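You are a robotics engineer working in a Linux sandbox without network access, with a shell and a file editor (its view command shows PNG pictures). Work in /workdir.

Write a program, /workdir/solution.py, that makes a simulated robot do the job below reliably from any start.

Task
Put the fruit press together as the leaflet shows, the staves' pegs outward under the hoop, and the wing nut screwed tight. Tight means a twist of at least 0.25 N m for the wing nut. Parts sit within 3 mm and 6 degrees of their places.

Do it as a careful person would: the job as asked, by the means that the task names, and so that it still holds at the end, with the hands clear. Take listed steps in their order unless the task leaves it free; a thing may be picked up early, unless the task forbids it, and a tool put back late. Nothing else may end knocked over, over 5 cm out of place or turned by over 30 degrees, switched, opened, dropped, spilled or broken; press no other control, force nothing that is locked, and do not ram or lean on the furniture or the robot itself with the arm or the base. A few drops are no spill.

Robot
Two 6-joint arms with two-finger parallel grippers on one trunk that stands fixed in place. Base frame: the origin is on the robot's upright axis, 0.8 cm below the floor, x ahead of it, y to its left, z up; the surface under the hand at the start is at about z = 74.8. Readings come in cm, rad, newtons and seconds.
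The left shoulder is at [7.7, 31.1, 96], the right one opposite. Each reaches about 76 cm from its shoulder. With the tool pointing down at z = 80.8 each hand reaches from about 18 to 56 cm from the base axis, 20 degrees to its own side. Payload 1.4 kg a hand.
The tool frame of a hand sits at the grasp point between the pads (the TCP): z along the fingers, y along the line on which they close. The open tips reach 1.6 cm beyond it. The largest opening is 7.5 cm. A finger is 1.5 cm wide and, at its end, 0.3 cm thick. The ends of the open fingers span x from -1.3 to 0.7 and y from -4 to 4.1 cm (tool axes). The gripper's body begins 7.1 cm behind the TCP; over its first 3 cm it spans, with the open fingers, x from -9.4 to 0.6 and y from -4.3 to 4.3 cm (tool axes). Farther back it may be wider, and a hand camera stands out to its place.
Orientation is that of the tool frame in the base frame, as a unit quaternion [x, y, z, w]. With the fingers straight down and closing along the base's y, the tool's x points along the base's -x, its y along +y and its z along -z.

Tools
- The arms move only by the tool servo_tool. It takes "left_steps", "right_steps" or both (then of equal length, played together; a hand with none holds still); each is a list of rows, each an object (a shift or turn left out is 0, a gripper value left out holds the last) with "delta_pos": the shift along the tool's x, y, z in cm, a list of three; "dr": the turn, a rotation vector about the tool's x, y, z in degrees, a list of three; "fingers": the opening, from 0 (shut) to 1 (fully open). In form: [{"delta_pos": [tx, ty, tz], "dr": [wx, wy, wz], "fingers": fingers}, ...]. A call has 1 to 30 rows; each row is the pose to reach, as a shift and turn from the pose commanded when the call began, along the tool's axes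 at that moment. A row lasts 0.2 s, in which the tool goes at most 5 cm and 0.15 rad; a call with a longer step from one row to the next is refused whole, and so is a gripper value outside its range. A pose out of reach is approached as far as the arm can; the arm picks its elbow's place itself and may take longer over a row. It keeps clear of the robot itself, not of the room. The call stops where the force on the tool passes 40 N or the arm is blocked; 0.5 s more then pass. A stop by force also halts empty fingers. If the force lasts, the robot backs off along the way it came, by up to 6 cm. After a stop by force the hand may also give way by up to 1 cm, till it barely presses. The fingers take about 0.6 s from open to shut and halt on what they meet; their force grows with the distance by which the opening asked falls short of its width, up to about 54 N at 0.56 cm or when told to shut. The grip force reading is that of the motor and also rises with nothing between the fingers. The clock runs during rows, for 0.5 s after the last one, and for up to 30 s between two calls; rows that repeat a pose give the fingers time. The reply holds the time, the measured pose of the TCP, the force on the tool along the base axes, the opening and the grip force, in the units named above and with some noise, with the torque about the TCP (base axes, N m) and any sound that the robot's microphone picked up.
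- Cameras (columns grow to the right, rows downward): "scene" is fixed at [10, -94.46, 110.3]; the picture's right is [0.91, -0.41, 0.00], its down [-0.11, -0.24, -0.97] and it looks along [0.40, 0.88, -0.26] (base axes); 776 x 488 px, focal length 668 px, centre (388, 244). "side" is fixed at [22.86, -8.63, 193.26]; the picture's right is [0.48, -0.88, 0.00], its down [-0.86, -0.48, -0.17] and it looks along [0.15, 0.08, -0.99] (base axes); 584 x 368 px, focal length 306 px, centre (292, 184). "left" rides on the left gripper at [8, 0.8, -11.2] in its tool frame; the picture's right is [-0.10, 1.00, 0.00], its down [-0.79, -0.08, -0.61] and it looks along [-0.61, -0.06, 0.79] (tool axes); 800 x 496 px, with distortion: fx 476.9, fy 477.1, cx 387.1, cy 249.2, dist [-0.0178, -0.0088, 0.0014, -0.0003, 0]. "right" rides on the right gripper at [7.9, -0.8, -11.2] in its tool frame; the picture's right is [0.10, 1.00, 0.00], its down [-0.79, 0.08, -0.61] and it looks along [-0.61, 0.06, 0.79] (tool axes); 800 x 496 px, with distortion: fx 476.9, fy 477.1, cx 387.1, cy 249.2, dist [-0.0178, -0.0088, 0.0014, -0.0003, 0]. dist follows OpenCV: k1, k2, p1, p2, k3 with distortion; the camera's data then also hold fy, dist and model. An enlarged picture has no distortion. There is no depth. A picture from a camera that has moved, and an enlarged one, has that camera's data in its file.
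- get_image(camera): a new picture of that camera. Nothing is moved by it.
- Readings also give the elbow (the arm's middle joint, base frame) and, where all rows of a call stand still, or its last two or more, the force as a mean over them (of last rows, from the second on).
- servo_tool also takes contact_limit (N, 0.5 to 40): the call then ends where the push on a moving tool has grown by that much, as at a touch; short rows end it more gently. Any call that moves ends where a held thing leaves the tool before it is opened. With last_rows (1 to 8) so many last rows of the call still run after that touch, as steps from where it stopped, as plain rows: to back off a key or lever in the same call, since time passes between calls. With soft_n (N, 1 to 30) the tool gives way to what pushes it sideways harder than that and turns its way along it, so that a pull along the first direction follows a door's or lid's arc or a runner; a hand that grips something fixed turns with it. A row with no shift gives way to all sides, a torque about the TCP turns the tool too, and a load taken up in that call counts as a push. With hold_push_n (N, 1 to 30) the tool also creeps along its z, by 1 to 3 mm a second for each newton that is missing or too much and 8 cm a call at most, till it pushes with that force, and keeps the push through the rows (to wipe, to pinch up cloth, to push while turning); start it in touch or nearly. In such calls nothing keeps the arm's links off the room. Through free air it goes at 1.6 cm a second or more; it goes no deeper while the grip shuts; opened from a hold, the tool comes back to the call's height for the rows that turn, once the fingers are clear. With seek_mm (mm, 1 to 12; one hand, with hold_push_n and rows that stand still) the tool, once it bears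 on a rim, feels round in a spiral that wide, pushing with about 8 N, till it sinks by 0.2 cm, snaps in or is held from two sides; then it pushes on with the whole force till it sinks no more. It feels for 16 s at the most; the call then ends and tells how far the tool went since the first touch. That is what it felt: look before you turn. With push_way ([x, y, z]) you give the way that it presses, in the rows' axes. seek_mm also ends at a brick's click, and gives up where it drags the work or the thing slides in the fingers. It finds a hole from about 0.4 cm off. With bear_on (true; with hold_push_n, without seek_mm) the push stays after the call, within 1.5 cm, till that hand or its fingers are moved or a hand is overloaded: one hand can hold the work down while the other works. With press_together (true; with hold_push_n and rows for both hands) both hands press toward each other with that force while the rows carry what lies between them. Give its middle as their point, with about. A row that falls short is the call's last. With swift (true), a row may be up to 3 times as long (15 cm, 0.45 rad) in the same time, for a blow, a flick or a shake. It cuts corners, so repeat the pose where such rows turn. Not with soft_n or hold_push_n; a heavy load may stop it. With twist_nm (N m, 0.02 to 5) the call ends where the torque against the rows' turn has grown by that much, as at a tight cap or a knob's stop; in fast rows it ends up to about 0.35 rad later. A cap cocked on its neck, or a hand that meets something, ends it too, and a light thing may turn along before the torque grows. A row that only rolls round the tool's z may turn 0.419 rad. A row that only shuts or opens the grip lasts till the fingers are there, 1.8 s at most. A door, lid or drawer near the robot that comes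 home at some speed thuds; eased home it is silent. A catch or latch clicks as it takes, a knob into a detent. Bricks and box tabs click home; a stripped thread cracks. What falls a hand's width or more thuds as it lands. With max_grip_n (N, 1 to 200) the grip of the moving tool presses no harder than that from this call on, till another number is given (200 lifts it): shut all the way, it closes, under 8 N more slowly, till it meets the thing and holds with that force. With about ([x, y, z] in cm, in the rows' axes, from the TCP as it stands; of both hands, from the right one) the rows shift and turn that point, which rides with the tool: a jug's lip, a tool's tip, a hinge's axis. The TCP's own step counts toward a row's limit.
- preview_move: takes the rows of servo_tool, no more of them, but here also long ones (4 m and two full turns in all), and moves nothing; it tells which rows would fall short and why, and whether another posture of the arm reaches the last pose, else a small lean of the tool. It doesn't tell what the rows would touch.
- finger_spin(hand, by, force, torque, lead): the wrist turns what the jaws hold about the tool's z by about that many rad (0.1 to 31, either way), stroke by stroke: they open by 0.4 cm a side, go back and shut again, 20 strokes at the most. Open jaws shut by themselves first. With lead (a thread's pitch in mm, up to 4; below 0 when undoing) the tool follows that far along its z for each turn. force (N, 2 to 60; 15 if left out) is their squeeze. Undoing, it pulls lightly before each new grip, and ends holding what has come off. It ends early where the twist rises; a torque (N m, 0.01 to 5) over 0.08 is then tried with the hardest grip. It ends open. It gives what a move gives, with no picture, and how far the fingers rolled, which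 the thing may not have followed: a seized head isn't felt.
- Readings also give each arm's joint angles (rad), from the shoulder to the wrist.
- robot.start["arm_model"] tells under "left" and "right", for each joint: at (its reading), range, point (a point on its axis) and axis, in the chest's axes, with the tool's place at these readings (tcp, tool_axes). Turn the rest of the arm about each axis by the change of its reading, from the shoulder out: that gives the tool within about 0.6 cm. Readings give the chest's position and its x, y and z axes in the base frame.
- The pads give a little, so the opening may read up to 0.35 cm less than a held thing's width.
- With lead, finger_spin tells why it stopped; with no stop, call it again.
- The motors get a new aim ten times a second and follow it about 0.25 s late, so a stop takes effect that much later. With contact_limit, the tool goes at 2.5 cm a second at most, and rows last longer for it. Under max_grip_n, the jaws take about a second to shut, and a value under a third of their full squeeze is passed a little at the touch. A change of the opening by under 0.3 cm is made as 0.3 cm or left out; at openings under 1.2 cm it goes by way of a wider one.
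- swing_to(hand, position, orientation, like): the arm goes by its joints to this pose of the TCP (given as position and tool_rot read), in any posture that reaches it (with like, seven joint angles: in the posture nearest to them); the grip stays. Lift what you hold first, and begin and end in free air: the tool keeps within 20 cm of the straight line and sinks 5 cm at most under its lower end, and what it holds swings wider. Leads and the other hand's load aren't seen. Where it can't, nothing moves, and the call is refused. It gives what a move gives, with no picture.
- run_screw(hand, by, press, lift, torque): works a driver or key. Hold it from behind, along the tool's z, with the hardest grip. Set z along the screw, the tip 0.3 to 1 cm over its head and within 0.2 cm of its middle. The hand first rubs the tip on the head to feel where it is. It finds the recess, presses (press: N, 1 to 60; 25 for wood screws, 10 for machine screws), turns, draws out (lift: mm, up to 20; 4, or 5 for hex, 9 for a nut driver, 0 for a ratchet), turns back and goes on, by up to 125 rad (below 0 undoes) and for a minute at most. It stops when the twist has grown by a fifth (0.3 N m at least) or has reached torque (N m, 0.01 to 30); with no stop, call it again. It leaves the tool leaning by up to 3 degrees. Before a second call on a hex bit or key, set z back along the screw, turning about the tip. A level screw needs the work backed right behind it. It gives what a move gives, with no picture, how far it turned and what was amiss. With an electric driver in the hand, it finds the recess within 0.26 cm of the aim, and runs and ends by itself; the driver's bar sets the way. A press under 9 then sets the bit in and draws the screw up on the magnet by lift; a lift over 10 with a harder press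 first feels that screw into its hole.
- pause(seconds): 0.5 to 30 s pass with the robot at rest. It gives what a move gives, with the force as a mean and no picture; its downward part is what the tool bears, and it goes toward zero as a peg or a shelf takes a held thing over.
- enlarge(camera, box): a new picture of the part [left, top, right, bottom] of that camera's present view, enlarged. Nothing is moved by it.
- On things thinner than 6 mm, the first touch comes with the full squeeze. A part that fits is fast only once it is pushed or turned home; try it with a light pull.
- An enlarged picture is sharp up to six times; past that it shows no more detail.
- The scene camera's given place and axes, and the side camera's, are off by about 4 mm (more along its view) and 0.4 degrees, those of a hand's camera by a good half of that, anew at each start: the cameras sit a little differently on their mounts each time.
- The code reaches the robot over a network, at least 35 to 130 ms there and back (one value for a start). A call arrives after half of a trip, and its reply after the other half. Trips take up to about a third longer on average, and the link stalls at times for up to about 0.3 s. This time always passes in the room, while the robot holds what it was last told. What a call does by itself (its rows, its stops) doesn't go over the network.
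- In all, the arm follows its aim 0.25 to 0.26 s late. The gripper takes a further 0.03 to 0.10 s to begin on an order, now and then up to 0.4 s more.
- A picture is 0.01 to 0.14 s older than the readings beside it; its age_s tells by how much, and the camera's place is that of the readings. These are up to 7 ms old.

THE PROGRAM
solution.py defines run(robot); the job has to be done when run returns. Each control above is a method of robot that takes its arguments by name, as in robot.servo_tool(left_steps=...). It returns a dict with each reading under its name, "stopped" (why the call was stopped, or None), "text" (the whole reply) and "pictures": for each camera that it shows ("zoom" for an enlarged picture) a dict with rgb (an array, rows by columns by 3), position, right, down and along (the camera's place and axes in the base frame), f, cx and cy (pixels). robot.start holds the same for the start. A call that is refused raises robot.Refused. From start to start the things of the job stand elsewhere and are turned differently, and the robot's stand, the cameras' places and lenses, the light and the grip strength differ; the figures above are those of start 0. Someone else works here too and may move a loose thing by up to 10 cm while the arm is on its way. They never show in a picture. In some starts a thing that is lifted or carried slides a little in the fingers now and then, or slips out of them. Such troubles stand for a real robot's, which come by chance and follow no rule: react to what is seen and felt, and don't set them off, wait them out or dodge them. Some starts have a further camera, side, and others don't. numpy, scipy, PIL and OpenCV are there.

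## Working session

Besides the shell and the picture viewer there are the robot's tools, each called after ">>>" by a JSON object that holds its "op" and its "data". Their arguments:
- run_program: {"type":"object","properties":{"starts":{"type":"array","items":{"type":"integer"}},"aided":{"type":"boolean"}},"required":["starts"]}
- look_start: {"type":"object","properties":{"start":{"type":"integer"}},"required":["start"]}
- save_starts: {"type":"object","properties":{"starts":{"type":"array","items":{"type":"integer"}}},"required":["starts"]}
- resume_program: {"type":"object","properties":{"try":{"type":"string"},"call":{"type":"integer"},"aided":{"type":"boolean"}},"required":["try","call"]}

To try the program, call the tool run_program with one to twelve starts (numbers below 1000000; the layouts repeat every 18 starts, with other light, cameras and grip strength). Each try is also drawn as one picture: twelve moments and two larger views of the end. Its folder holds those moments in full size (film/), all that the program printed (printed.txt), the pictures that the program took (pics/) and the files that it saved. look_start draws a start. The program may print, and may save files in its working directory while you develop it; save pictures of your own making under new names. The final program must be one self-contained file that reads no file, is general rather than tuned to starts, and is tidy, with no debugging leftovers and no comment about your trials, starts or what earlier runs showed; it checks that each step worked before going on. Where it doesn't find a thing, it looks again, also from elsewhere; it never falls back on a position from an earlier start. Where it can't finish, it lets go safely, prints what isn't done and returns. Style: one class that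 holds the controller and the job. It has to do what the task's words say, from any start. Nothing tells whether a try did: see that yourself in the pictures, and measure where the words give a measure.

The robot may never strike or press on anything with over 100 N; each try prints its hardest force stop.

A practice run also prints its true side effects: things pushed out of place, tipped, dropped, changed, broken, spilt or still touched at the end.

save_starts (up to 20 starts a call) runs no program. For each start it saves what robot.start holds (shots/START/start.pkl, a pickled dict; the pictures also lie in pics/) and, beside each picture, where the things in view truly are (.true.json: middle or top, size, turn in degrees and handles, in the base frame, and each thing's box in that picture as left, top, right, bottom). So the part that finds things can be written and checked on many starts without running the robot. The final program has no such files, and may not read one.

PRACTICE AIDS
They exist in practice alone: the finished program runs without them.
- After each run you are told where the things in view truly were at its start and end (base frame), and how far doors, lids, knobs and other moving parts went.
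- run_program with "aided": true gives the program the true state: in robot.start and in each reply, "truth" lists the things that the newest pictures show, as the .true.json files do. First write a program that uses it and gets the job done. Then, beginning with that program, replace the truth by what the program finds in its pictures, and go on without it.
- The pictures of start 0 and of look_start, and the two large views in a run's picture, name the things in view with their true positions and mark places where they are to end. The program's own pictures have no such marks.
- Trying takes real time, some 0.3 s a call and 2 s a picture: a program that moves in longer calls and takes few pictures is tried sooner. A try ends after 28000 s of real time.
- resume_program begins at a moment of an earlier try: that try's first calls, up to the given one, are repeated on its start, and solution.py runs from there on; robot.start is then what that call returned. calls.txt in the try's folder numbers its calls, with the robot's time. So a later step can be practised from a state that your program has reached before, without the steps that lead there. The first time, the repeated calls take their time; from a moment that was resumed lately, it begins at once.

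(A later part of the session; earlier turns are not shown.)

```bash
cd /workdir; cat src/i_plan.py src/k_job.py
```

```text
    # ------------------------------------------------------------ planning a carry

    def reach_costs(self, arm, sites, grips):
        """For each site (a part's last poses on its way there) and grip, how awkward that is."""
        low = np.einsum("sj,gjc->sgc", sites[:, -1, 2], grips.tools @ HAND_CORNERS.T).min(2)
        slant = 1 + sites[:, -1, 2] @ grips.tools[:, :, 2].T
        liked = 0.36 if grips is PAN.grips else 0
        costs = grips.costs + 4 * np.abs(slant - liked)
        costs[(low <= 0) | (slant >= 1.05)] = np.inf
        for frames in (inverse(arm.base.pose) @ sites).swapaxes(0, 1):
            site, grip = np.nonzero(np.isfinite(costs))
            joints = backward(arm.chain, frames[site] @ grips.tools[grip]) - arm.offsets.local
            room = slack(arm.chain, joints)
            strain = 7 * np.maximum(0.18 - room, 0) + joints ** 2 @ (0.17, 0, 0, 0, 0, 0.05)
            costs[site, grip] += np.where(room > 0.05, strain, np.inf)
        return costs

    def openings(self, arm, thing, site, tools, gap, obstacles):
        """For grips of a part at a site, the jaws' best opening and the room that it leaves."""
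        part = SimpleNamespace(kind=thing.kind, pose=site[-1])
        empty = np.array([drawn_back(site[-1] @ tools, distance) for distance in (0, 1.5, HOVER)])
        empty, laden = (self.postures(arm, frames).reshape(-1, 6)
                        for frames in (empty, site[:, None] @ tools))
        carrying = self.clearance(arm, laden, gap - 0.2, obstacles).reshape(-1, len(tools)).min(0)
        gaps = np.minimum(gap + np.array([0.7, 1.3, 2.4]), FULL_GAP)
        rooms = np.array([self.clearance(arm, empty, opening, obstacles + [part])
                          .reshape(-1, len(tools)).min(0) for opening in gaps])
        best = (rooms + 0.03 * gaps[:, None]).argmax(0)
        return gaps[best], np.minimum(rooms.max(0), carrying)

    def crowding(self, arm, thing, site, reachable, obstacles):
        """For the grips that are in reach at a site, the cost of what stands in their way."""
        grips, costs = thing.kind.grips, np.zeros(len(reachable))
        for gap in set(grips.gaps[reachable]):
            chosen = reachable & (grips.gaps == gap)
            room = self.openings(arm, thing, site, grips.tools[chosen], gap, obstacles)[1]
            costs[chosen] = np.where(room > 0.1, 4 * np.maximum(0.9 - room, 0) ** 2, np.inf)
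        return costs

    def free_sites(self, thing, keep_off=(), rests=None):
        """Sites on the table where a part can be put down for a while, the roomiest first."""
        kind, sites = thing.kind, []
        cells = 3 * np.argwhere(self.table[::3, ::3, None] > 1 + kind.size)
        spots = (CORNER + CELL * cells) * (1, 1, 0)
        room = self.table[cell_of(spots)[:2]]
        for other in [*self.scenery(thing, *self.arms), *keep_off]:
            for height in (0.5, 3):
                points = apply(inverse(other.pose), spots + height * UP)
                room = np.minimum(room, distance_to(other.kind.blocks, points))
        near, far = np.sort([length(spots - self.foot(arm)) for arm in self.arms], 0)
        aside = np.maximum(np.abs(spots[:, 1] - self.middle[1]) - 38, 0)
        handy, shared = 20 - 0.15 * np.abs(near - 33) - 0.3 * aside, 70 - 0.6 * far
        for k, rest in enumerate(rests or (kind.rests[:1] if upright(thing) else kind.rests)):
            spare = room - length(apply(rest, kind.outline)[:, :2]).max()
            for liking, count in ((handy, 5 if k else 15), (shared, 2 if k else 5)):
                worth = (np.minimum(spare, 6) + liking) * (spare > 1.5) * (near < 50 + kind.size)
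                for _ in range(count):
                    if worth.any():
                        spot = spots[worth.argmax()]
                        worth *= np.interp(length(spots - spot), (5.9, 6, 40), (0, 0.88, 1))
                        sites += [over(pose(spot) @ turn(angle) @ rest) for angle in circle(12)]
        return sites

    def plan(self, thing, goals, stops, *left_out):
        """The first carry of the cheapest way to one of the goals, perhaps by some stops."""
        if not goals:
            return SimpleNamespace(cost=np.inf)
        grips = thing.kind.grips
        starts = [over(thing.pose @ twin) for twin in thing.kind.twins]
        obstacles = self.scenery(thing, *left_out, *self.arms)
        sites = np.array(starts + goals + stops)
        costs = np.stack([self.reach_costs(arm, sites, grips) for arm in self.arms], 1)
        for hand, arm in enumerate(self.arms):
            far = length(np.array(goals)[:, -1, :3, 3] - self.foot(arm))
            if np.ptp(far) < 13:
                costs[len(starts):len(starts + goals), hand] += 0.5 * (far.max() - far)[:, None]
        costs += 2 * thing.fumbled * self.chance.random(costs.shape[1:])
        checked = set()
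        while len(checked) < 160:
            total, steps = cheapest_chain(costs.reshape(len(sites), -1), len(starts), len(goals))
            steps = [(site, *divmod(choice, len(grips.gaps))) for site, choice in steps]
            unchecked = {step[:2] for step in steps} - checked
            if not unchecked:
                break
            for site, hand in unchecked:
                extra = self.crowding(self.arms[hand], thing, sites[site],
                                      np.isfinite(costs[site, hand]), obstacles)
                extra[np.isfinite(extra)] *= site < len(starts + goals)
                costs[site, hand] += extra
            checked |= unchecked
        if unchecked or not steps:
            return SimpleNamespace(cost=np.inf)
        (start, hand, grip), (end, _, _) = steps[:2]
        text = [(self.arms[h].name[0], sites[s][-1][:2, 3].round(0).tolist(), round(np.arccos(-(sites[s][-1] @ grips.tools[g])[2, 2].clip(-1, 1)) / DEG), float(grips.gaps[g])) for s, h, g in steps]  # DEV
        return SimpleNamespace(arm=self.arms[hand], thing=thing, twin=thing.kind.twins[start],
                               text=text,  # DEV
                               grip=grips.tools[grip], gap=grips.gaps[grip], site=sites[end],
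                               goal=end - len(starts) if len(steps) == 2 else None, cost=total)

    def best_carry(self, things, goals):
        """The carry that best gets one of some parts toward one of the goals."""
        carries = [self.plan(thing, goals, []) for thing in things]
        for thing in things:
            if min(carry.cost for carry in carries) > 2.5 * CARRY_COST:
                carries.append(self.plan(thing, goals, self.free_sites(thing)))
        carry = min(carries, key=lambda carry: carry.cost)
        if np.isinf(carry.cost):
            return None
        self.note("plan", carry.thing.kind.name, round(carry.cost, 1), carry.text)  # DEV
        return carry

    # ------------------------------------------------------------ the steps

    def sits(self, thing, seat, lenience=1):
        """Tells whether a part is in a seat; one just put there is judged strictly."""
        step = self.offset(thing, seat) / thing.leeway / lenience
        return not thing.lost and length(step[:3]) < 0.3 and length(step[3:]) < 6 * DEG

    def unseated(self, seats, lenience=1):
        return [part for part in self.of_kind(seats[0].kind)
                if not any(self.sits(part, seat, lenience) for seat in seats)]

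    def in_pan(self, thing):
        return length((thing.pose - self.pan.pose)[:2, 3]) < 10 and thing.pose[2, 3] > FLOOR

    def site_of(self, seat, pan):
        lowest = seat.local[2, 3] - seat.kind.rests[0][2, 3]
        height = seat.depth if any(seat.entry) else SPINDLE_TOP - lowest + 0.4
        site = over(pan @ seat.local, seat.entry, height + 1.2)
        if seat.kind is NUT:
            site[0] = site[0] @ turn(-FIRST_STROKE)
        return site

    def deliver(self, parts, goals):
        """Does the next carry of one of some parts. Gives it, if the part now hangs over a goal."""
        if self.find_lost():
            return None
        carry = self.best_carry(parts, goals)
        if not carry:
            self.free_up(parts[self.chance.integers(len(parts))], goals)
        elif self.fetch(carry):
            if carry.goal is not None:
                return carry
            self.put_down(carry)
        return None

    def clear_away(self, thing, frames):
        """Does the next carry that gets a part well away from some places."""
        zones = [SimpleNamespace(pose=frame, kind=altered(PAN, blocks=[column(15, both(20))]))
                 for frame in frames]
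        carry = self.deliver([thing], self.free_sites(thing, zones) or self.free_sites(thing))
        if carry:
            self.put_down(carry)

    def stand_up(self, thing):
        """Sets a fallen part down aslant, so that it tips upright. Tells whether a hand can."""
        if upright(thing) or not thing.kind.leanings:
            return False
        carry = self.best_carry([thing], self.free_sites(thing, rests=thing.kind.leanings))
        if carry and self.fetch(carry):
            self.put_down(carry)
            thing.lost = True
        return bool(carry)

    def free_up(self, thing, goals):
        """For a part that can't be taken as it stands: clears a neighbour away, or moves it."""
        if self.stand_up(thing):
            return
        for other in self.known():
            near = 0 < apart(other.pose, thing.pose)[0] < 25
            if near and other.kind.mass and other.parent is None:
                other.lost = True
                helps = self.best_carry([thing], goals)
                other.lost = False
                if helps and self.best_carry([other], self.free_sites(other)):
                    self.clear_away(other, [thing.pose, self.pan.pose])
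                    return
        far = length(thing.pose[:3, 3] - self.foot(self.nearer_arm(thing.pose))) > 46
        if not (far and self.tow(thing)):
            self.nudge(thing)

    def mend_hoop(self):
        """Rights a hoop that is on the staves, but off centre or above the pegs. Tells if so."""
        hoop, seat = self.of_kind(HOOP)[0], HOOP_SEATS[0]
        *aside, height = self.offset(hoop, seat)[:3]
        if length(aside) > 1.2 or not -0.5 < height < 2.1 or hoop.mended > 8:
            return False
        if self.unseated(STAVE_SEATS, 3):
            return False
        if length(aside) > 0.17 + 0.01 * hoop.mended:
            carry = self.plan(hoop, [over(self.nearest(hoop, seat))], [])
            if np.isfinite(carry.cost) and self.take(carry):
                self.centre_hoop(carry.arm)
                self.release(carry, self.pan)
        elif height > 0.1 + 0.02 * hoop.mended or not self.sits(hoop, seat):
            self.press_down(hoop)
        else:
            return False
        self.note("mended hoop", np.round([*aside, height], 2), (self.offset(hoop, seat) * [1, 1, 1, 57, 57, 57]).round(2), level=0)  # DEV
        hoop.mended += 1
        return True

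    def press_down(self, hoop):
        """Presses on the hoop's higher lug with a fingertip."""
        push = pressing(hoop)
        for arm in sorted(self.arms, key=lambda arm: length(push.tips[0] - self.foot(arm))):
            path = self.finger_path(arm, hoop, push)
            if path is not None and self.poke(arm, hoop, push, path):
                self.set_gap(arm, FULL_GAP)
                hoop.lost = not self.watch(arm, hoop, DROP, helpers=True)
                return

    def install(self, seats):
        """Does the next carry that gets the parts of a kind into their seats."""
        parts, loose = self.of_kind(seats[0].kind), self.unseated(seats)
        free = [seat for seat in seats if not any(self.sits(part, seat) for part in parts)]
        carry = self.deliver([*filter(self.in_pan, loose)] or loose,
                             [self.site_of(seat, self.pan.pose) for seat in free])
        if carry and self.insert(carry, free[carry.goal]):
            self.release(carry, self.pan)
            carry.thing.mended = 0
            self.note("  LEFT", carry.thing.kind.name, (self.offset(carry.thing, free[carry.goal]) * [1, 1, 1, 57, 57, 57]).round(2))  # DEV

    def build_up(self):
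        """Does the leaflet's steps in order. If one comes undone, the later parts go out again."""
        tries = np.zeros(len(LEAFLET_STEPS))
        while True:
            self.find_lost()
            if self.mend_hoop():
                continue
            step = next((k for k, seats in enumerate(LEAFLET_STEPS) if self.unseated(seats)), None)
            if step is None:
                return
            kinds = [seats[0].kind for seats in LEAFLET_STEPS[step:]]
            if not tries[step]: self.keep("before " + kinds[0].name)  # DEV
            tries[step] += 1
            if tries[step] > 15 + 5 * len(self.of_kind(kinds[0])):
                raise Stuck(f"a {kinds[0].name} won't go into its place")
            later = [part for kind in kinds[1:] for part in self.of_kind(kind) if self.in_pan(part)]
            if later:
                self.note("UNDO", later[-1].kind.name, "for", kinds[0].name, level=0)  # DEV
                self.clear_away(later[-1], [self.pan.pose])
            else:
                self.install(LEAFLET_STEPS[step])

    # ------------------------------------------------------------ the pan

    def seat_costs(self, seat, pans, earlier):
        """For some poses of the pan, how awkward it is to fill a seat after the earlier ones."""
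        kind, grips, site = seat.kind, seat.kind.grips, self.site_of(seat, np.eye(4))
        near = pose(self.foot(self.arms[0]) + 27 * X)
        obstacles = [altered(other, pose=near @ other.local) for other in earlier]
        obstacles.append(altered(self.pan, pose=near))
        homes, best = [self.nearer_arm(part.pose) for part in self.of_kind(kind)], 25
        for twin in kind.twins:
            steep = ((site[-1] @ twin @ grips.tools)[:, 2, 2] < -0.8) & (grips.costs < 1)
            crowd = self.crowding(self.arms[0], seat, near @ site @ twin, steep, obstacles)
            usable = altered(grips, costs=np.where(steep, crowd, np.inf))
            for arm in self.arms:
                detour = CARRY_COST * np.mean([home is not arm for home in homes])
                costs = self.reach_costs(arm, pans[:, None] @ site @ twin, usable)
                best = np.minimum(best, costs.min(1) + detour)
        return best

    def best_shift(self):
        """By how much the pan should slide so that the arms reach all its seats well."""
        steps = np.arange(-16, 17, 2)
        shifts = np.array([(x, y, 0) for x in steps[steps < 3] for y in steps], float)
        on_table = self.table[cell_of(self.pan.pose[:3, 3] + shifts)[:2]] > 11
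        shifts = shifts[on_table | ~shifts.any(1)]
        pans = np.array([pose(shift + 0.5 * X) @ self.pan.pose for shift in shifts])
        costs, earlier = 6 * shifts.any(1) + 0.5 * length(shifts), []
        hands = [raised(seat.local, HOVER) @ FLIPS[0] @ pose(-PAD) for seat in NUT_SEATS]
        hands = pans[:, None] @ hands
        turns = [(slack(arm.chain, self.postures(arm, hands)) > 0.05).sum(1) for arm in self.arms]
        costs += 10 * np.maximum(7 - np.max(turns, 0), 0)
        for seats in LEAFLET_STEPS[:-1]:
            costs += sum(self.seat_costs(seat, pans, earlier) for seat in seats)
            earlier = earlier + seats
        for k, shift in enumerate(shifts):
            if shift.any():
                costs[k] += sum(CARRY_COST if thing.kind.mass else np.inf
                                for thing in self.in_the_way(self.pan, sliding(shift)))
        self.note("pan", self.pan.pose[:2, 3].round(), "shift", shifts[costs.argmin()], costs.min().round(), costs[~shifts.any(1)].round(), level=0)  # DEV
        return shifts[costs.argmin()]

    def drag(self, carry, place):
        """Slides the pan, held by its spindle, to a place; the hand bears some of its weight."""
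        arm, pan, pull = carry.arm, self.pan, 9
        first = arm.pose
        goal = first[:3, 3] + (place - pan.pose[:3, 3]) * (1, 1, 0)
        for _ in range(20):
            way = (goal - arm.pose[:3, 3]) * (1, 1, 0)
            if length(way) < 0.8:
                break
            aim = goal - unit(way) * max(length(way) - 2, 0)
            arm.force = pull * unit(way) + 7 * UP
            if not self.follow(arm, self.line(arm, pose(aim, first[:3, :3])), pace=0.4, free=False):
                break
            self.note("  drag", round(pull, 1), (arm.pose[:3, 3] - aim).round(1), round(apart(arm.pose, first)[1] / DEG), self.reply[arm.name + "_contact_force"], arm.gap)  # DEV
            pull = np.clip(pull + 1.5 * (aim - arm.pose[:3, 3]) @ unit(way), 0, 28)
        arm.force = np.zeros(3)
        self.relax(arm)
        self.attach(pan, None, pose(pan.pose[:3, 3] * (1, 1, 0)) @ turn(heading(pan.pose[:, 0])),
                    [0.6, 0.6, 0.03, 0.002, 0.002, 0.1])
        arm.load = None
        self.set_gap(arm, 4)
        self.follow(arm, self.line(arm, raised(arm.pose, HOVER)), pace=0.4)
        views = []
        for view in self.circle_round(arm, apply(pan.pose, UP * 4), 3):
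            self.find_pan(view)
            views.append(view)
        self.check_spout(views)
        self.review(views)

    def draw_pan_near(self):
        """Where the pan is too far off for the work, clears a way and draws it nearer."""
        pan, shift = self.pan, None
        for _ in range(25):
            if self.find_lost() or shift is None:
                shift = self.best_shift()
            if not shift.any():
                return
            way = np.array([pose(part * shift) @ pan.pose for part in (1 / 3, 2 / 3, 1)])
            blocking = [thing for thing in self.in_the_way(pan, sliding(shift)) if thing.kind.mass]
            carry = self.plan(pan, [way], [])
            if not blocking and np.isinf(carry.cost):
                blocking = sorted(self.things[3:], key=lambda thing: apart(thing.pose, way[-1])[0])
            if blocking:
                self.clear_away(blocking[0], way)
            elif self.take(carry):
                self.note("drag", carry.text, level=0)  # DEV
                self.drag(carry, pan.pose[:3, 3] + shift + 0.5 * unit(shift))
                shift = None
        raise Stuck("the pan can't be drawn within reach")

    # ------------------------------------------------------------ the wing nut

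    def on_spindle(self, nut, angles=(0,), rise=0.0):
        """The nut's poses set straight on the spindle, screwed on by angles and then raised."""
        local = inverse(self.pan.pose) @ nut.pose
        return np.array([self.pan.pose @ turn(heading(local[:, 0]) - angle)
                         @ pose(UP * (local[2, 3] - PITCH * angle / (2 * np.pi) + rise))
                         for angle in angles])

    def stroke(self, arm, angle, pace):
        """Screws the held nut on, with a light push. Tells whether it ran freely."""
        frames = self.on_spindle(arm.load, np.linspace(0, angle, 14)[1:], -0.2)
        done = self.bring(arm, frames, pace=pace, free=False, twist_nm=0.38)
        self.note("  stroke", round(angle, 2), (difference(inverse(self.pan.pose) @ arm.load.pose, np.eye(4)) * [1, 1, 1, 57, 57, 57]).round(2), "J6 %.2f" % arm.joints[5], self.reply[arm.name + "_contact_force"], self.reply[arm.name + "_moment"], arm.gap)  # DEV
        return done and self.reply[arm.name + "_moment"][2] < 0.3

    def next_stroke(self, nut):
        """The grip from above with which the nut can be turned farthest."""
        angles, options = np.linspace(0, 3.5, 36), []
        from_above = np.flatnonzero(NUT.grips.tools[:, 2, 2] < -0.99)
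        for arm, k in itertools.product(self.arms, from_above):
            grip = NUT.grips.tools[k]
            tools = np.array([self.on_spindle(nut, angles, rise) for rise in (0, HOVER)]) @ grip
            free = slack(arm.chain, self.postures(arm, tools)).min(0) > 0.04
            angle = min(angles[1] * np.cumprod(free).sum() - 0.3, np.pi)
            options.append(SimpleNamespace(
                arm=arm, thing=nut, twin=np.eye(4), grip=grip, gap=NUT.grips.gaps[k], angle=angle,
                cost=3 * NUT.grips.costs[k] + 0.02 * apart(arm.pose, nut.pose)[0] - angle))
        return min(options, key=lambda option: option.cost)

    def tighten(self, arm):
        """Twists the held nut on in small steps. Tells whether it has taken the full twist."""
        axis, first = pose(arm.load.local[:3, 3]), arm.pose
        for _ in range(25):
            tool = forward(arm.chain, arm.command) @ axis @ turn(0.02) @ inverse(axis)
            command = backward(arm.chain, tool)
            at_end = apart(arm.pose, first)[1] > 0.2 or slack(arm.chain, command[None]) < 0.01
            if at_end or not self.play(arm, np.tile(command, (3, 1))):
                break
            self.note("  tighten", arm.joints[5].round(3), (arm.command - arm.joints)[5].round(3), self.reply[arm.name + "_contact_force"], self.reply[arm.name + "_moment"], arm.gap)  # DEV
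            if self.reply[arm.name + "_moment"][2] > NUT_TWIST:
                return True
        return False

    def screw_nut(self):
        """Sets the nut on the spindle, runs it down by half turns and tightens it."""
        nut, pan, twists, tight = self.of_kind(NUT)[0], self.pan, 0, False
        for _ in range(60):
            self.find_lost()
            x, y, height = (inverse(pan.pose) @ nut.pose)[:3, 3]
            self.note("nut", (difference(inverse(pan.pose) @ nut.pose, np.eye(4)) * [1, 1, 1, 57, 57, 57]).round(2), tight, level=int(not tight))  # DEV
            if tight and np.hypot(x, y) < 0.5 and height < NUT_HOME + 0.2:
                return
            twists, tight = twists + tight, False
            if twists > 3:
                break
            if np.hypot(x, y) > 0.5 or height > NUT_SEATS[0].local[2, 3] + 0.4:
                carry = self.deliver([nut], [self.site_of(seat, pan.pose) for seat in NUT_SEATS])
                if not carry or not self.insert(carry, NUT_SEATS[carry.goal]):
                    continue
                self.stroke(carry.arm, FIRST_STROKE, 0.5)
            else:
                carry = self.next_stroke(nut)
                if not self.take(carry):
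                    nut.lost = False
                    continue
                if not self.stroke(carry.arm, carry.angle, 1 if height > NUT_HOME + 0.2 else 0.35):
                    tight = self.tighten(carry.arm)
            self.loosen(pan, SHIFT / 5)
            self.release(carry, pan)
        raise Stuck("the wing nut isn't screwed home")

    # ------------------------------------------------------------ the whole job

    def let_go(self):
        """Puts down what the hands hold and takes them out of the way."""
        for arm in sorted(self.arms, key=lambda arm: not arm.load):
            try:
                if arm.load:
                    self.put_aside(arm)
                self.park(arm)
            except (Stuck, self.robot.Refused) as trouble:
                print(f"The {arm.name} hand isn't clear: {trouble}")

    def work(self):
        """Does the job. Where it gets stuck, it looks afresh for the parts and goes on."""
        stages = [self.survey, self.draw_pan_near, self.build_up, self.screw_nut]
        for _ in range(3):
            try:
                while stages:
                    stages[0]()
                    self.keep("after " + stages[0].__name__)  # DEV
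                    del stages[0]
            except (Stuck, self.robot.Refused) as trouble:
                self.keep("stuck")  # DEV
                print(f"Held up: {trouble}.")
            self.let_go()
            undone = [parts for parts in map(self.unseated, LEAFLET_STEPS) if parts]
            if not stages or any(arm.load for arm in self.arms):
                break
            for part in (undone + [self.of_kind(NUT)])[0]:
                part.lost = True
        names = [parts[0].kind.name for parts in undone] + [NUT.name] * bool(stages)
        print(f"Not done: {', '.join(names)}." if names else "The press is put together and tight.")
        self.keep("end")  # DEV
```

```bash
cd /workdir; cat src/j_hands.py
```

```text
    # ------------------------------------------------------------ handling

    def opening(self, arm, thing, grip, gap):
        return self.openings(arm, thing, over(thing.pose), grip[None], gap,
                             self.scenery(thing, *self.arms))[0][0]

    def settle(self, arm, tool, point, tolerance, tries=5):
        """Corrects the arm until a point (tool axes) is where it would be with this tool pose."""
        for _ in range(tries):
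            miss = apply(arm.pose, point) - apply(tool, point)
            self.note("   settle", miss.round(2), round(apart(arm.pose, tool)[1] / DEG, 1), level=2)  # DEV
            if length(miss * (1, 1, 0.6)) < tolerance and apart(arm.pose, tool)[1] < 0.03:
                return True
            if not self.follow(arm, self.line(arm, tool), pace=0.5):
                break
        return False

    def watch(self, arm, thing, spread, helpers=False):
        """Looks at a part that may have moved by about so much. Tells whether it was seen."""
        about = PAD if thing is arm.load else None
        self.loosen(thing, spread, about)
        names = [self.other(arm).name, "scene"] * helpers
        views = [self.picture(arm.name)]
        views += [self.close_up(name, thing.pose[:3, 3], 24) for name in names]
        views, fits = [view for view in views if view], []
        for view in views:
            self.observe(view, thing)
            fits += [thing.fit] * bool(thing.fit)
        self.note("  watch", thing.kind.name, np.round([(f.support, f.weight) for f in fits], 2).tolist(), level=2)  # DEV
        weight = sum(fit.weight for fit in fits) + 1e-3
        support = sum(fit.support * fit.weight for fit in fits) / weight
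        seen = support > 0.62 or self.refit(thing, views, 4 * np.array(spread), about, support)
        if seen and thing.kind is STAVE and thing is not arm.load:
            self.check_peg(thing, views)
        return seen

    def refit(self, thing, views, spread, about, support):
        """Tries whether a thing that fits badly stands somewhat otherwise than thought."""
        shifts = np.diag(spread) if about is None else lever(thing.local[:3, 3] - about) * spread
        shifts = thing.slopes[:, thing.slot] @ shifts
        self.prepare(views, thing)
        best = try_around(thing.kind, thing.pose, views, shifts)
        self.note("  refit", thing.kind.name, round(support, 2), round(best.support, 2), (difference(best.pose, thing.pose) * [1, 1, 1, 57, 57, 57]).round(1), level=1)  # DEV
        if best.support > max(FOUND, support + 0.05):
            self.attach(thing, thing.parent, best.pose, 0.25 * spread)
            for view in views:
                self.observe(view, thing)
        return max(support, best.support) > FOUND

    def close_on(self, carry):
        """Shuts the jaws about a part. Gives the tool's aim, or None if it didn't get there."""
        arm, thing = carry.arm, carry.thing
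        thing.local, thing.fumbled = thing.local @ carry.twin, thing.fumbled + 1
        self.refresh()
        hover = self.postures(arm, drawn_back(thing.pose @ carry.grip, HOVER))
        if not self.approach(arm, hover, gap=FULL_GAP):
            return None
        expected = thing.pose
        if not self.watch(arm, thing, SHIFT) and thing.fumbled < 3:
            thing.lost = True
            return None
        if np.dot(apart(thing.pose, expected), (1, 1.5)) > 1.7:
            return None
        tool = thing.pose @ carry.grip
        self.follow(arm, self.line(arm, drawn_back(tool, 3.2), tool), pace=0.3,
                    gap=self.opening(arm, thing, carry.grip, carry.gap))
        self.settle(arm, tool, PAD, 0.15, 3)
        self.set_gap(arm, 0)
        self.note("  gripped", arm.gap, carry.gap, self.reply[arm.name + "_grasp_force"], level=2)  # DEV
        return tool

    def take(self, carry):
        """Takes hold of a part. Tells whether the hand has it."""
        arm, thing, tool = carry.arm, carry.thing, self.close_on(carry)
        if tool is None:
            return False
        if abs(arm.gap + 0.1 - carry.gap) > 0.4:
            self.set_gap(arm, carry.gap + 1.5)
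            self.follow(arm, self.line(arm, drawn_back(tool, HOVER)), pace=0.4)
            self.note("MISSED", thing.kind.name, level=0)  # DEV
            thing.lost = not self.watch(arm, thing, SHIFT + DROP)
            return False
        slip = difference(inverse(tool) @ arm.pose, np.eye(4)) * (1, 0, 1, 0, 1, 0)
        held = arm.pose @ inverse(carry.grip @ nudged(np.eye(4), slip))
        self.attach(thing, arm, held, np.zeros(6))
        self.loosen(thing, [0.15, 0.08, 0.15, 0.015, 0.03, 0.02], PAD)
        arm.load, thing.fumbled = thing, 0
        return True

    def holding(self, arm, carry):
        """Tells whether the part is still in the jaws; if not, it has to be looked for."""
        if arm.load and arm.gap < carry.gap - 0.55:
            self.note("SLIPPED", arm.load.kind.name, arm.load.pose[:3, 3].round(1), level=0)  # DEV
            self.attach(arm.load, None, arm.load.pose, np.ones(6))
            arm.load.lost, arm.load = True, None
        return arm.load is not None

    def bring(self, arm, frames, **options):
        """Moves the held part through poses."""
        return self.follow(arm, self.line(arm, *(frames @ inverse(arm.load.local))), **options)

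    def release(self, carry, parent):
        """Lets go, draws back and looks how the part stands."""
        arm, thing = carry.arm, carry.thing
        self.relax(arm)
        opening = self.opening(arm, thing, inverse(thing.local), carry.gap)
        self.attach(thing, parent, thing.pose, DROP / 2)
        arm.load = None
        self.set_gap(arm, opening)
        self.follow(arm, self.line(arm, drawn_back(arm.pose, HOVER)), pace=0.35)
        for part in self.things:
            if part.parent is parent is self.pan:
                self.loosen(part, DROP / 5)
                part.leeway = min(part.leeway + 0.07, 1.05)
        thing.lost = not self.watch(arm, thing, DROP, parent is not None)

    def fetch(self, carry):
        """Picks a part up and brings it over its site. Tells whether it is there, in the hand."""
        arm, thing = carry.arm, carry.thing
        if not self.take(carry):
            return False
        before = thing.local  # DEV
        self.follow(arm, self.line(arm, raised(arm.pose, self.lift_for(thing))), pace=0.4, rest=0)
        arrived = False
        for _ in range(4):
            if not self.holding(arm, carry):
                return False
            self.watch(arm, thing, SLIDE)
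            self.note("  in hand", (difference(thing.local, before) * [1, 1, 1, 57, 57, 57]).round(2))  # DEV
            if arrived:
                break
            arrived = self.approach(arm, self.postures(arm, carry.site[0] @ inverse(thing.local)))
        if self.pan.unseen:
            self.watch(arm, thing, SLIDE / 2, helpers=True)
        if self.pan.unseen > 1:
            self.find_lost()
        elif arrived:
            return True
        self.put_aside(arm)
        return False

    def lift_for(self, thing):
        """How far a part has to rise before it is free to travel."""
        x, y, z = (inverse(self.pan.pose) @ thing.pose)[:3, 3]
        return max(HOVER, SPINDLE_TOP + 3.5 - z) if np.hypot(x, y) < 1 else HOVER

    def in_the_way(self, thing, moves):
        """The things that a thing would come close to if it slid through these moves."""
        def close(other):
            points = moved(inverse(moves @ thing.pose)[:, None] @ other.pose, other.kind.outline)
            return distance_to(thing.kind.blocks, points).min() < (1.5 if other.kind.mass else 0.5)

        return [other for other in self.known()
                if other is not thing and other.parent is None and close(other)]

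    def can_slide(self, thing, moves):
        """Tells whether a part on the table has a free way and stays well on the table."""
        inside_edge = self.table[cell_of((moves[-1] @ thing.pose)[:3, 3])[:2]]
        return inside_edge > 6 and not self.in_the_way(thing, moves[1:])

    def finger_path(self, arm, thing, push):
        """The postures that lead the shut fingers' tip along a push, or None."""
        away = unit((thing.pose[:3, 3] - self.foot(arm)) * (1, 1, 0))
        tips = [push.tips[0] + 5 * UP - 2 * away, *push.tips, push.tips[-1] + 5 * UP - 2 * away]
        hands = [turn(heading(away) + swerve) @ turn(np.pi - slant, Y) @ raised(turn(roll), -1.5)
                 for swerve in (-0.3, 0, 0.3) for slant in np.arange(0, 1.3, 0.1)
                 for roll in circle(12)]
        paths = self.postures(arm, np.array([[pose(tip) @ hand for tip in tips] for hand in hands]))
        options, others = [], self.scenery(thing, *self.arms)
        for path in paths[slack(arm.chain, paths).min(1) > 0.04]:
            before, after = (self.clearance(arm, path, 0, [altered(thing, pose=frame)])
                             for frame in (thing.pose, push.moves[-1] @ thing.pose))
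            if min(before[:2].min(), self.clearance(arm, path, 0, others).min()) > 0.4:
                height = (self.tools(arm, path[2]) @ HAND_CORNERS[2:].T)[2].min()
                options.append((before[2] + after[-3] + 0.05 * height, path))
        return max(options, key=lambda option: option[0])[1] if options else None

    def poke(self, arm, thing, push, path):
        """Does a push along a path of postures. Tells whether the part was there for it."""
        expected = thing.pose
        if not self.approach(arm, path[0], gap=FULL_GAP):
            return False
        thing.lost = not self.watch(arm, thing, SHIFT, thing.parent is self.pan)
        if thing.lost or apart(thing.pose, expected)[0] > 0.5:
            return False
        self.set_gap(arm, 0.1)
        for part, force in ((path[1:3], 0), (path[2:-2], 1), (path[-2:], 0)):
            arm.force = force * push.force
            done = self.follow(arm, part, pace=0.2, free=False, contact_limit=22)
            self.note("  poked", (arm.pose - self.tools(arm, part[-1]))[:3, 3].round(2), self.reply[arm.name + "_contact_force"])  # DEV
            if not done or apart(arm.pose, self.tools(arm, part[-1]))[0] > 2:
                arm.force = np.zeros(3)
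                self.follow(arm, self.line(arm, raised(arm.pose, HOVER)), pace=0.3, free=False)
                break
        return True

    def tow(self, thing):
        """Pinches the near end of a part that no proper grip reaches, and draws it nearer."""
        arm = self.nearer_arm(thing.pose)
        toward = unit((self.foot(arm) - thing.pose[:3, 3]) * (1, 1, 0))
        stand_in = altered(thing, kind=altered(thing.kind, grips=end_grips(thing, toward),
                                               twins=thing.kind.twins[:1]))
        for distance, swerve in itertools.product((11, 7, 4), (0, -0.4, 0.4, -0.8, 0.8)):
            moves = sliding(distance * rot(swerve * UP) @ toward)
            carry = self.plan(stand_in, [moves[1::2] @ thing.pose], [], thing)
            if np.isfinite(carry.cost) and self.can_slide(thing, moves):
                break
        else:
            return False
        self.note("tow", thing.kind.name, round(carry.cost, 1), carry.text, level=0)  # DEV
        arm = carry.arm
        if self.close_on(altered(carry, thing=thing)) is not None:
            path = self.line(arm, raised(moves[-1] @ arm.pose, 0.1))
            self.follow(arm, path, pace=0.25, free=False)
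            self.attach(thing, None, moves[-1] @ thing.pose, SHIFT)
            self.set_gap(arm, FULL_GAP)
            self.follow(arm, self.line(arm, raised(arm.pose, HOVER)), pace=0.35)
            self.step_back(arm, thing)
        return True

    def step_back(self, arm, thing):
        """Leaves a part that has been pushed about, so that it can be looked for."""
        self.go_to_best(arm, *self.viewpoints(arm, thing.pose[:3, 3], (33, 39)), gap=FULL_GAP)
        thing.lost = True

    def nudge(self, thing):
        """Pushes a part that no hand can grip, so that it comes to lie better."""
        arm, expected = self.nearer_arm(thing.pose), thing.pose
        away = unit((expected[:3, 3] - self.foot(arm)) * (1, 1, 0))
        pushes = [*pulls(thing, -away)]
        if not (among(thing.kind, (DISC, PLATE)) and upright(thing)):
            pushes += swivels(thing)

        def awkwardness(push):
            frame = pose(2 * away) @ push.moves[-1] @ expected
            sites = np.array([over(frame @ twin) for twin in thing.kind.twins])
            return (min(self.reach_costs(arm, sites, thing.kind.grips).min(), 9)
                    + 0.15 * abs(length(frame[:3, 3] - self.foot(arm)) - 41)
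                    + 0.6 * length(push.force) + max(thing.fumbled - 3, 0) * self.chance.random())

        thing.fumbled += 1
        for push in sorted(pushes, key=awkwardness):
            path = self.finger_path(arm, thing, push) if self.can_slide(thing, push.moves) else None
            if path is not None:
                break
        else:
            raise Stuck(f"no hand can get the {thing.kind.name} to its place")
        self.note("nudge", thing.kind.name, difference(push.moves[-1] @ expected, expected).round(1), path[2].round(2), level=0)  # DEV
        if self.poke(arm, thing, push, path):
            self.attach(thing, None, push.moves[-1] @ thing.pose, SHIFT)
            self.step_back(arm, thing)

    def put_down(self, carry):
        arm, goal = carry.arm, carry.site[-1]
        self.bring(arm, np.array([raised(goal, 0.8)]), pace=0.35, rest=0)
        self.bring(arm, np.array([raised(goal, -0.3)]), pace=0.15, free=False)
        self.release(carry, None)

    def put_aside(self, arm):
        """Puts what a hand holds on a free spot of the table, at worst as it hangs in the jaws."""
        thing = arm.load
        self.note("PUT ASIDE", thing.kind.name, level=0)  # DEV
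        grips = SimpleNamespace(tools=inverse(thing.local)[None], costs=np.zeros(1))
        lowest = max(apply(thing.local, thing.kind.outline)[:, 2].max(), 2)
        obstacles = self.scenery(thing, *self.arms)
        for rests in (None, [raised(FLIPS[0] @ thing.local, lowest)]):
            sites = np.reshape(self.free_sites(thing, rests=rests), (-1, 3, 4, 4))
            costs = self.reach_costs(arm, sites, grips)[:, 0]
            for site in sites[np.argsort(costs)[:np.isfinite(costs).sum()]]:
                room = self.openings(arm, thing, site, grips.tools, arm.gap, obstacles)[1]
                if room > 0 and self.approach(arm, self.postures(arm, site[0] @ grips.tools[0])):
                    thing.fumbled += 1
                    self.put_down(
                        SimpleNamespace(arm=arm, thing=thing, site=site, gap=arm.gap + 0.1))
                    return
        raise Stuck(f"there is no free way for the {thing.kind.name}")

    def nearest(self, thing, seat):
        """The pose of a part in a seat, the way round in which it now is."""
        frames = self.pan.pose @ seat.local @ thing.kind.twins
        return frames[apart(frames, thing.pose)[1].argmin()]

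    def offset(self, thing, seat):
        """The step from a seat to a part, in the pan's axes."""
        return difference(*(inverse(self.pan.pose) @ [thing.pose, self.nearest(thing, seat)]))

    def press_home(self, arm, seat):
        """Pushes the held part down from the mouth of its seat. Tells how far it is short."""
        for push in (0, 3, 6):
            arm.force = -push * UP
            self.bring(arm, raised(self.nearest(arm.load, seat), -0.35)[None], pace=0.2, free=False)
            self.note("  down", push, (self.offset(arm.load, seat) * [1, 1, 1, 57, 57, 57]).round(2), self.reply[arm.name + "_contact_force"])  # DEV
            short = self.offset(arm.load, seat)[2]
            if short < 0.2:
                break
        arm.force = np.zeros(3)
        return short

    def centre_hoop(self, arm):
        """Shifts the held hoop on the pegs until it lets the staves stand straight."""
        hoop, seat = arm.load, HOOP_SEATS[0]
        for _ in range(4):
            for stave in self.of_kind(STAVE):
                self.loosen(stave, [0, 0, 0, 0.02, 0.02, 0], apply(stave.local, -4.5 * UP))
            self.watch(arm, hoop, SLIDE / 2, helpers=True)
            self.note("  centre", (self.offset(hoop, seat) * [1, 1, 1, 57, 57, 57]).round(2), self.reply[arm.name + "_contact_force"])  # DEV
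            shift = (self.nearest(hoop, seat) - hoop.pose)[:3, 3] * (1, 1, 0)
            if length(shift) < 0.11:
                break
            self.settle(arm, pose(1.3 * shift) @ arm.pose, PAD, 0.08, 3)

    def insert(self, carry, seat):
        """Lowers the held part into its seat, anew where it lands on a rim. Tells if it is in."""
        arm, thing = carry.arm, carry.thing
        aim = np.zeros(3)

        def at(height):
            return self.pan.pose @ pose(aim + height * UP) @ seat.local

        site = self.site_of(seat, self.pan.pose)
        self.bring(arm, np.array([site[1], at(seat.depth + 0.6)]), pace=0.3)
        for attempt in range(10):
            if not self.holding(arm, carry):
                return False
            self.watch(arm, thing, SLIDE / 2, helpers=True)
            if attempt:
                self.bring(arm, np.array([at(seat.depth + 0.9)]), pace=0.3)
            tip = apply(thing.local, -UP * thing.kind.rests[0][2, 3])
            self.settle(arm, at(seat.depth + 0.4) @ inverse(thing.local), tip, 0.08, 4)
            hover = self.offset(thing, seat)  # DEV
            self.bring(arm, np.array([at(seat.depth - 0.9)]), pace=0.12, free=False)
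            miss = self.offset(thing, seat)[:3]
            self.note("  try", attempt, "aim", aim[:2].round(2), "hover", hover[:3].round(2), "->", (self.offset(thing, seat) * [1, 1, 1, 57, 57, 57]).round(2), self.reply[arm.name + "_contact_force"])  # DEV
            if miss[2] < seat.depth - 0.4 and self.press_home(arm, seat) < seat.drop:
                if seat.kind is HOOP:
                    self.centre_hoop(arm)
                return True
            aim = (0.4 * (aim - miss) + 0.015 * attempt * self.chance.normal(size=3)) * (1, 1, 0)
        self.bring(arm, site[1::-1], pace=0.3)
        if self.holding(arm, carry):
            self.put_aside(arm)
        return False
```

```bash
cd /workdir; ./lg 049_start9 200 | sed -n 150,400p | grep -v "poked\|CHECKPOINT"; ls runs/049_start9 runs/049_start9/st | head -60
```

```text
[915|389|298]   peg 1.43 -0.54 1.97
[915|389|298]   found [27.7  2.   5. ] [-0. -0.  1.] [0.76 1.35]
[915|389|298] tow half plate 7.7 [('r', [53.0, -18.0], 23, 3.1524513439300357), ('r', [46.0, -17.0], 23, 3.1524513439300357)]
[950|400|299] LOOK FOR half plate [ 46. -17.   0.] 0
[958|408|308]   found [ 46.  -17.3   0.9] [-0.01 -0.    1.  ] [0.8  0.97]
[958|408|308] nudge half plate [2.8 5.3 0.  0.  0.  0. ] [0.19 0.97 1.23 1.01 1.54 1.17]
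[990|415|309] LOOK FOR half plate [ 49. -12.   0.] 0
[999|423|318]   found [ 49.4 -12.    0.9] [-0.01 -0.01  1.  ] [0.87 1.36]
[999|423|318] tow half plate 7.5 [('r', [49.0, -12.0], 24, 3.1682982343790833), ('r', [47.0, -19.0], 24, 3.1682982343790833)]
[1036|433|319] LOOK FOR half plate [ 47. -19.   0.] 0
[1046|441|328]   found [ 46.8 -18.2   0.9] [-0.01 -0.    1.  ] [0.78 1.1 ]
[1046|441|328] nudge half plate [-2.9 -0.8  0.   0.   0.   0. ] [ 0.37  0.81  1.45  0.95  1.53 -1.47]
[1081|449|329] LOOK FOR half plate [ 44. -19.   0.] 0
[1091|457|338]   found [ 45.6 -18.7   0.9] [-0.01 -0.01  1.  ] [0.8  1.09]
[1091|457|338] nudge half plate [-3.   0.4  0.   0.   0.   0. ] [0.17 0.98 1.22 1.01 1.54 0.95]
[1125|465|339] LOOK FOR half plate [ 43. -18.   0.] 0
[1135|473|348]   found [ 43.8 -18.8   0.9] [-0.01 -0.    1.  ] [0.86 1.04]
[1135|473|348] nudge half plate [-2.3 -1.9  0.   0.   0.   0. ] [0.18 0.91 1.35 0.95 1.54 0.95]
[1168|481|349] LOOK FOR half plate [ 41. -21.   0.] 0
[1178|489|358]   found [ 42.  -20.2   0.9] [-0.01 -0.01  1.  ] [0.86 1.07]
[1178|489|358] nudge half plate [-2.9 -0.8  0.   0.   0.   0. ] [0.17 0.87 1.44 0.91 1.54 0.67]
[1210|497|359] LOOK FOR half plate [ 39. -21.   0.] 0
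[1219|505|368]   found [ 39.6 -20.8   0.9] [-0.01 -0.01  1.  ] [0.81 1.07]
[1219|505|368] nudge half plate [2.9 0.8 0.  0.  0.  0. ] [0.15 0.6  1.93 0.68 1.54 0.95]
[1252|513|369] LOOK FOR half plate [ 42. -20.   0.] 0
[1262|521|378]   found [ 43.  -20.    0.9] [-0.01 -0.01  1.  ] [0.85 1.08]
[1268|522|378] LOOK FOR half plate [ 43. -20.   0.] 0
[1279|530|387]   found [ 43.  -19.9   0.9] [-0.   -0.01  1.  ] [0.83 1.1 ]
[1279|530|387] nudge half plate [1.5 2.6 0.  0.  0.  0. ] [0.2  0.79 1.48 0.94 1.54 0.47]
[1309|537|388] LOOK FOR half plate [ 45. -17.   0.] 0
[1317|545|397]   found [ 44.2 -18.5   0.9] [-0.   -0.01  1.  ] [0.83 1.  ]
[1317|545|397] nudge half plate [4.3 7.9 0.  0.  0.  0. ] [0.23 0.85 1.38 0.98 1.54 0.47]
[1349|552|398] LOOK FOR half plate [ 48. -11.   0.] 0
[1358|560|407]   found [ 48.9 -11.6   0.9] [-0.01 -0.01  1.  ] [0.84 1.13]
[1358|560|407] tow half plate 7.7 [('r', [49.0, -12.0], 30, 2.991966010383784), ('r', [46.0, -18.0], 30, 2.991966010383784)]
[1389|568|408] LOOK FOR half plate [ 46. -18.   0.] 0
[1399|576|417]   found [ 46.5 -17.8   0.9] [-0.01 -0.    1.  ] [0.82 1.24]
[1399|576|417] nudge half plate [-4.7 -3.8  0.   0.   0.  -0. ] [0.21 1.02 1.14 1.05 1.54 0.98]
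[1435|584|418] LOOK FOR half plate [ 42. -22.   0.] 0
[1444|592|427]   found [ 42.4 -21.1   0.9] [-0.01 -0.01  1.  ] [0.83 1.16]
[1444|592|427] nudge half plate [ 4.7  7.7  0.  -0.   0.   0. ] [0.19 0.77 1.51 0.92 1.54 0.27]
[1477|599|428] LOOK FOR half plate [ 47. -13.   0.] 0
[1486|607|437]   found [ 47.5 -13.6   0.9] [-0.01 -0.    1.  ] [0.84 1.12]
[1486|607|437] nudge half plate [ 1.1 -2.8  0.   0.   0.  -0. ] [0.29 1.14 0.9  1.17 1.54 0.98]
[1520|615|438] LOOK FOR half plate [ 49. -16.   0.] 0
[1529|623|447]   found [ 48.6 -16.1   0.9] [-0.01 -0.01  1.  ] [0.83 1.29]
[1529|623|447] nudge half plate [-6.9 -5.8  0.  -0.  -0.   0. ] [0.22 0.95 1.27 0.99 1.54 0.67]
[1566|631|448] LOOK FOR half plate [ 42. -22.   0.] 0
[1575|639|457]   found [ 42.3 -21.2   0.9] [-0.01 -0.01  1.  ] [0.84 1.18]
[1575|639|457] nudge half plate [-5.8 -1.4  0.   0.  -0.   0. ] [0.12 0.71 1.74 0.77 1.54 0.65]
[1608|646|458] LOOK FOR half plate [ 36. -23.   0.] 0
[1618|654|467]   found [ 37.5 -22.3   0.9] [-0.01 -0.01  1.  ] [0.82 1.14]
[1618|654|467] nudge half plate [-1.6 -2.6  0.   0.   0.  -0. ] [0.19 0.72 1.71 0.78 1.54 0.49]
[1649|661|468] LOOK FOR half plate [ 36. -25.   0.] 0
[1659|669|477]   found [ 36.2 -24.2   0.9] [-0.01 -0.01  1.  ] [0.82 1.24]
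[1659|669|477] nudge half plate [-2.9 -0.5  0.   0.  -0.   0. ] [0.14 0.67 1.8  0.74 1.54 0.49]
[1691|676|478] LOOK FOR half plate [ 33. -25.   0.] 0
[1701|684|487]   found [ 33.9 -24.5   0.9] [-0.01 -0.01  1.  ] [0.81 1.26]
[1701|684|487] nudge half plate [ 0.6 -2.9  0.  -0.  -0.   0. ] [0.14 0.6  1.93 0.68 1.54 0.49]
[1731|691|488] LOOK FOR half plate [ 34. -27.   0.] 0
[1740|699|497]   found [ 34.5 -27.2   0.9] [-0. -0.  1.] [0.83 1.38]
[1740|699|497] nudge half plate [-1.4  2.7  0.   0.   0.   0. ] [-0.1   0.42  2.24  0.55  1.54  1.09]
[1769|706|498] LOOK FOR half plate [ 33. -25.   0.] 0
[1779|714|507]   found [ 33.6 -24.7   0.9] [-0.01 -0.    1.  ] [0.83 1.36]
[1779|714|507] nudge half plate [ 2.5  1.6  0.   0.   0.  -0. ] [0.05 0.43 2.11 0.68 1.54 0.93]
[1811|722|508] LOOK FOR half plate [ 36. -23.   0.] 0
[1821|730|517]   found [ 36.6 -22.8   0.9] [-0.01 -0.01  1.  ] [0.81 1.14]
[1821|730|517] nudge half plate [-5.9 -1.3  0.   0.   0.  -0. ] [0.15 0.57 1.88 0.77 1.54 0.46]
[1853|737|518] LOOK FOR half plate [ 31. -24.   0.] 0
[1862|745|527]   found [ 32.2 -23.7   0.9] [-0. -0.  1.] [0.84 1.37]
[1862|745|527] nudge half plate [ 8.8  2.   0.  -0.   0.  -0. ] [0.15 0.43 2.1  0.68 1.54 0.45]
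[1895|752|528] LOOK FOR half plate [ 41. -22.   0.] 0
[1903|760|537]   found [ 41.9 -21.4   0.9] [-0. -0.  1.] [0.84 1.2 ]
[1903|760|537] nudge half plate [ 4.9  3.5  0.   0.  -0.   0. ] [0.17 0.74 1.57 0.9  1.54 0.47]
[1935|767|538] LOOK FOR half plate [ 47. -18.   0.] 0
[1945|775|547]   found [ 47.3 -18.    0.9] [-0.  0.  1.] [0.81 1.25]
[1945|775|547] nudge half plate [ 2.9  5.2  0.  -0.  -0.  -0. ] [ 0.37  0.97  1.25  1.    1.53 -1.46]
[1979|783|548] LOOK FOR half plate [ 50. -13.   0.] 0
[1989|792|557]   found [ 50.9 -12.5   0.9] [-0.01 -0.01  1.  ] [0.86 1.41]
[1989|792|557] tow half plate 9.0 [('r', [51.0, -12.0], 28, 3.050941657291073), ('r', [43.0, -20.0], 28, 3.050941657291073)]
[2018|800|558] LOOK FOR half plate [ 43. -20.   0.] 0
[2027|808|567]   found [ 42.9 -20.1   0.9] [-0.01 -0.01  1.  ] [0.84 1.14]
[2027|808|567] nudge half plate [ 2.4  1.8  0.  -0.  -0.   0. ] [0.15 0.73 1.69 0.79 1.54 0.65]
[2058|815|568] LOOK FOR half plate [ 45. -18.   0.] 0
[2067|823|577]   found [ 46.2 -18.1   0.9] [-0.01 -0.    1.  ] [0.81 1.23]
[2067|823|577] nudge half plate [ 5.8  1.7  0.  -0.   0.  -0. ] [0.17 0.82 1.53 0.86 1.54 0.94]
[2103|831|578] LOOK FOR half plate [ 52. -16.   0.] 0
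[2113|839|587]   found [ 52.9 -16.3   0.9] [-0. -0.  1.] [0.84 1.29]
[2113|839|587] tow half plate 22.9 [('r', [53.0, -16.0], 23, 3.1071468248950858), ('r', [42.0, -19.0], 23, 3.1071468248950858)]
[2142|848|588] LOOK FOR half plate [ 42. -19.   0.] 0
[2151|856|597]   found [ 51.1 -14.7   0.9] [-0.01 -0.01  1.  ] [0.84 1.32]
[2151|856|597] tow half plate 44.1 [('r', [51.0, -15.0], 18, 2.9809758703134044), ('r', [44.0, -17.0], 18, 2.9809758703134044)]
[2184|865|598] LOOK FOR half plate [ 44. -17.   0.] 0
[2193|873|607]   found [ 49.  -13.2   0.9] [-0.   -0.01  1.  ] [0.85 1.18]
[2193|873|607] tow half plate 9.0 [('r', [49.0, -13.0], 19, 2.9454323064174233), ('r', [41.0, -21.0], 19, 2.9454323064174233)]
[2215|878|608] STOPPED stopped in row 13 (right hand): the held thing left the tool; the commanded pose is now the measured one [] [ 0.24  0.55  1.92  0.33  1.48 -0.11]
[2219|880|608] swing right
[2223|882|608] LOOK FOR half plate [ 41. -21.   0.] 0
[2233|890|617]   found [ 43.6 -20.4   0.9] [-0.   -0.01  1.  ] [0.79 1.  ]
[2233|890|617] nudge half plate [-5.8 -1.5  0.  -0.   0.  -0. ] [0.08 0.81 1.54 0.86 1.54 1.19]
[2269|898|618] LOOK FOR half plate [ 38. -22.   0.] 0
[2279|906|627]   found [ 40.8 -21.5   0.9] [ 0.01 -0.01  1.  ] [0.84 1.12]
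[2279|906|627] nudge half plate [1.6 2.6 0.  0.  0.  0. ] [0.06 0.71 1.73 0.77 1.54 0.88]
[2310|914|628] LOOK FOR half plate [ 42. -19.   0.] 0
[2320|922|637]   found [ 40.8 -21.5   0.9] [0.01 0.   1.  ] [0.8  0.83]
[2327|923|637] LOOK FOR half plate [ 41. -21.   0.] 0
[2337|931|646]   found [ 40.8 -21.5   0.9] [ 0.01 -0.01  1.  ] [0.83 1.06]
[2337|931|646] nudge half plate [1.6 2.6 0.  0.  0.  0. ] [0.08 0.74 1.68 0.8  1.54 0.6 ]
[2367|938|647] LOOK FOR half plate [ 42. -19.   0.] 0
[2377|946|656]   found [ 41.3 -21.2   0.9] [ 0. -0.  1.] [0.79 0.94]
[2377|946|656] nudge half plate [1.6 2.6 0.  0.  0.  0. ] [0.09 0.75 1.65 0.81 1.54 0.61]
[2410|954|657] LOOK FOR half plate [ 43. -19.   0.] 0
[2420|962|666]   found [ 42.1 -20.7   0.9] [ 0.01 -0.    1.  ] [0.83 0.93]
[2420|962|666] nudge half plate [-3.   0.4  0.   0.   0.   0. ] [0.12 0.8  1.56 0.85 1.54 0.41]
[2452|969|667] LOOK FOR half plate [ 39. -20.   0.] 0
[2462|977|676]   found [ 40.9 -20.9   0.9] [ 0.01 -0.01  1.  ] [0.84 1.09]
[2462|977|676] nudge half plate [ 3.  -0.4  0.   0.   0.   0. ] [0.06 0.67 1.81 0.74 1.54 1.17]
[2496|985|677] LOOK FOR half plate [ 44. -21.   0.] 0
[2505|993|686]   found [ 44.6 -21.1   0.9] [ 0.01 -0.01  1.  ] [0.83 1.26]
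runs/049_start9:
calls.txt
dbg
film
film.png
log.txt
pics
printed.txt
rec.pkl
solution.py
st
trace.pkl

runs/049_start9/st:
1009.pkl
1024.pkl
1039.pkl
1055.pkl
1071.pkl
1087.pkl
1103.pkl
1119.pkl
1135.pkl
1151.pkl
1167.pkl
1183.pkl
1199.pkl
1214.pkl
122.pkl
1230.pkl
1246.pkl
1262.pkl
1278.pkl
1294.pkl
1309.pkl
1328.pkl
1329.pkl
133.pkl
174.pkl
189.pkl
204.pkl
220.pkl
235.pkl
251.pkl
267.pkl
283.pkl
299.pkl
315.pkl
331.pkl
348.pkl
364.pkl
380.pkl
389.pkl
408.pkl
423.pkl
441.pkl
457.pkl
473.pkl
489.pkl
505.pkl
```

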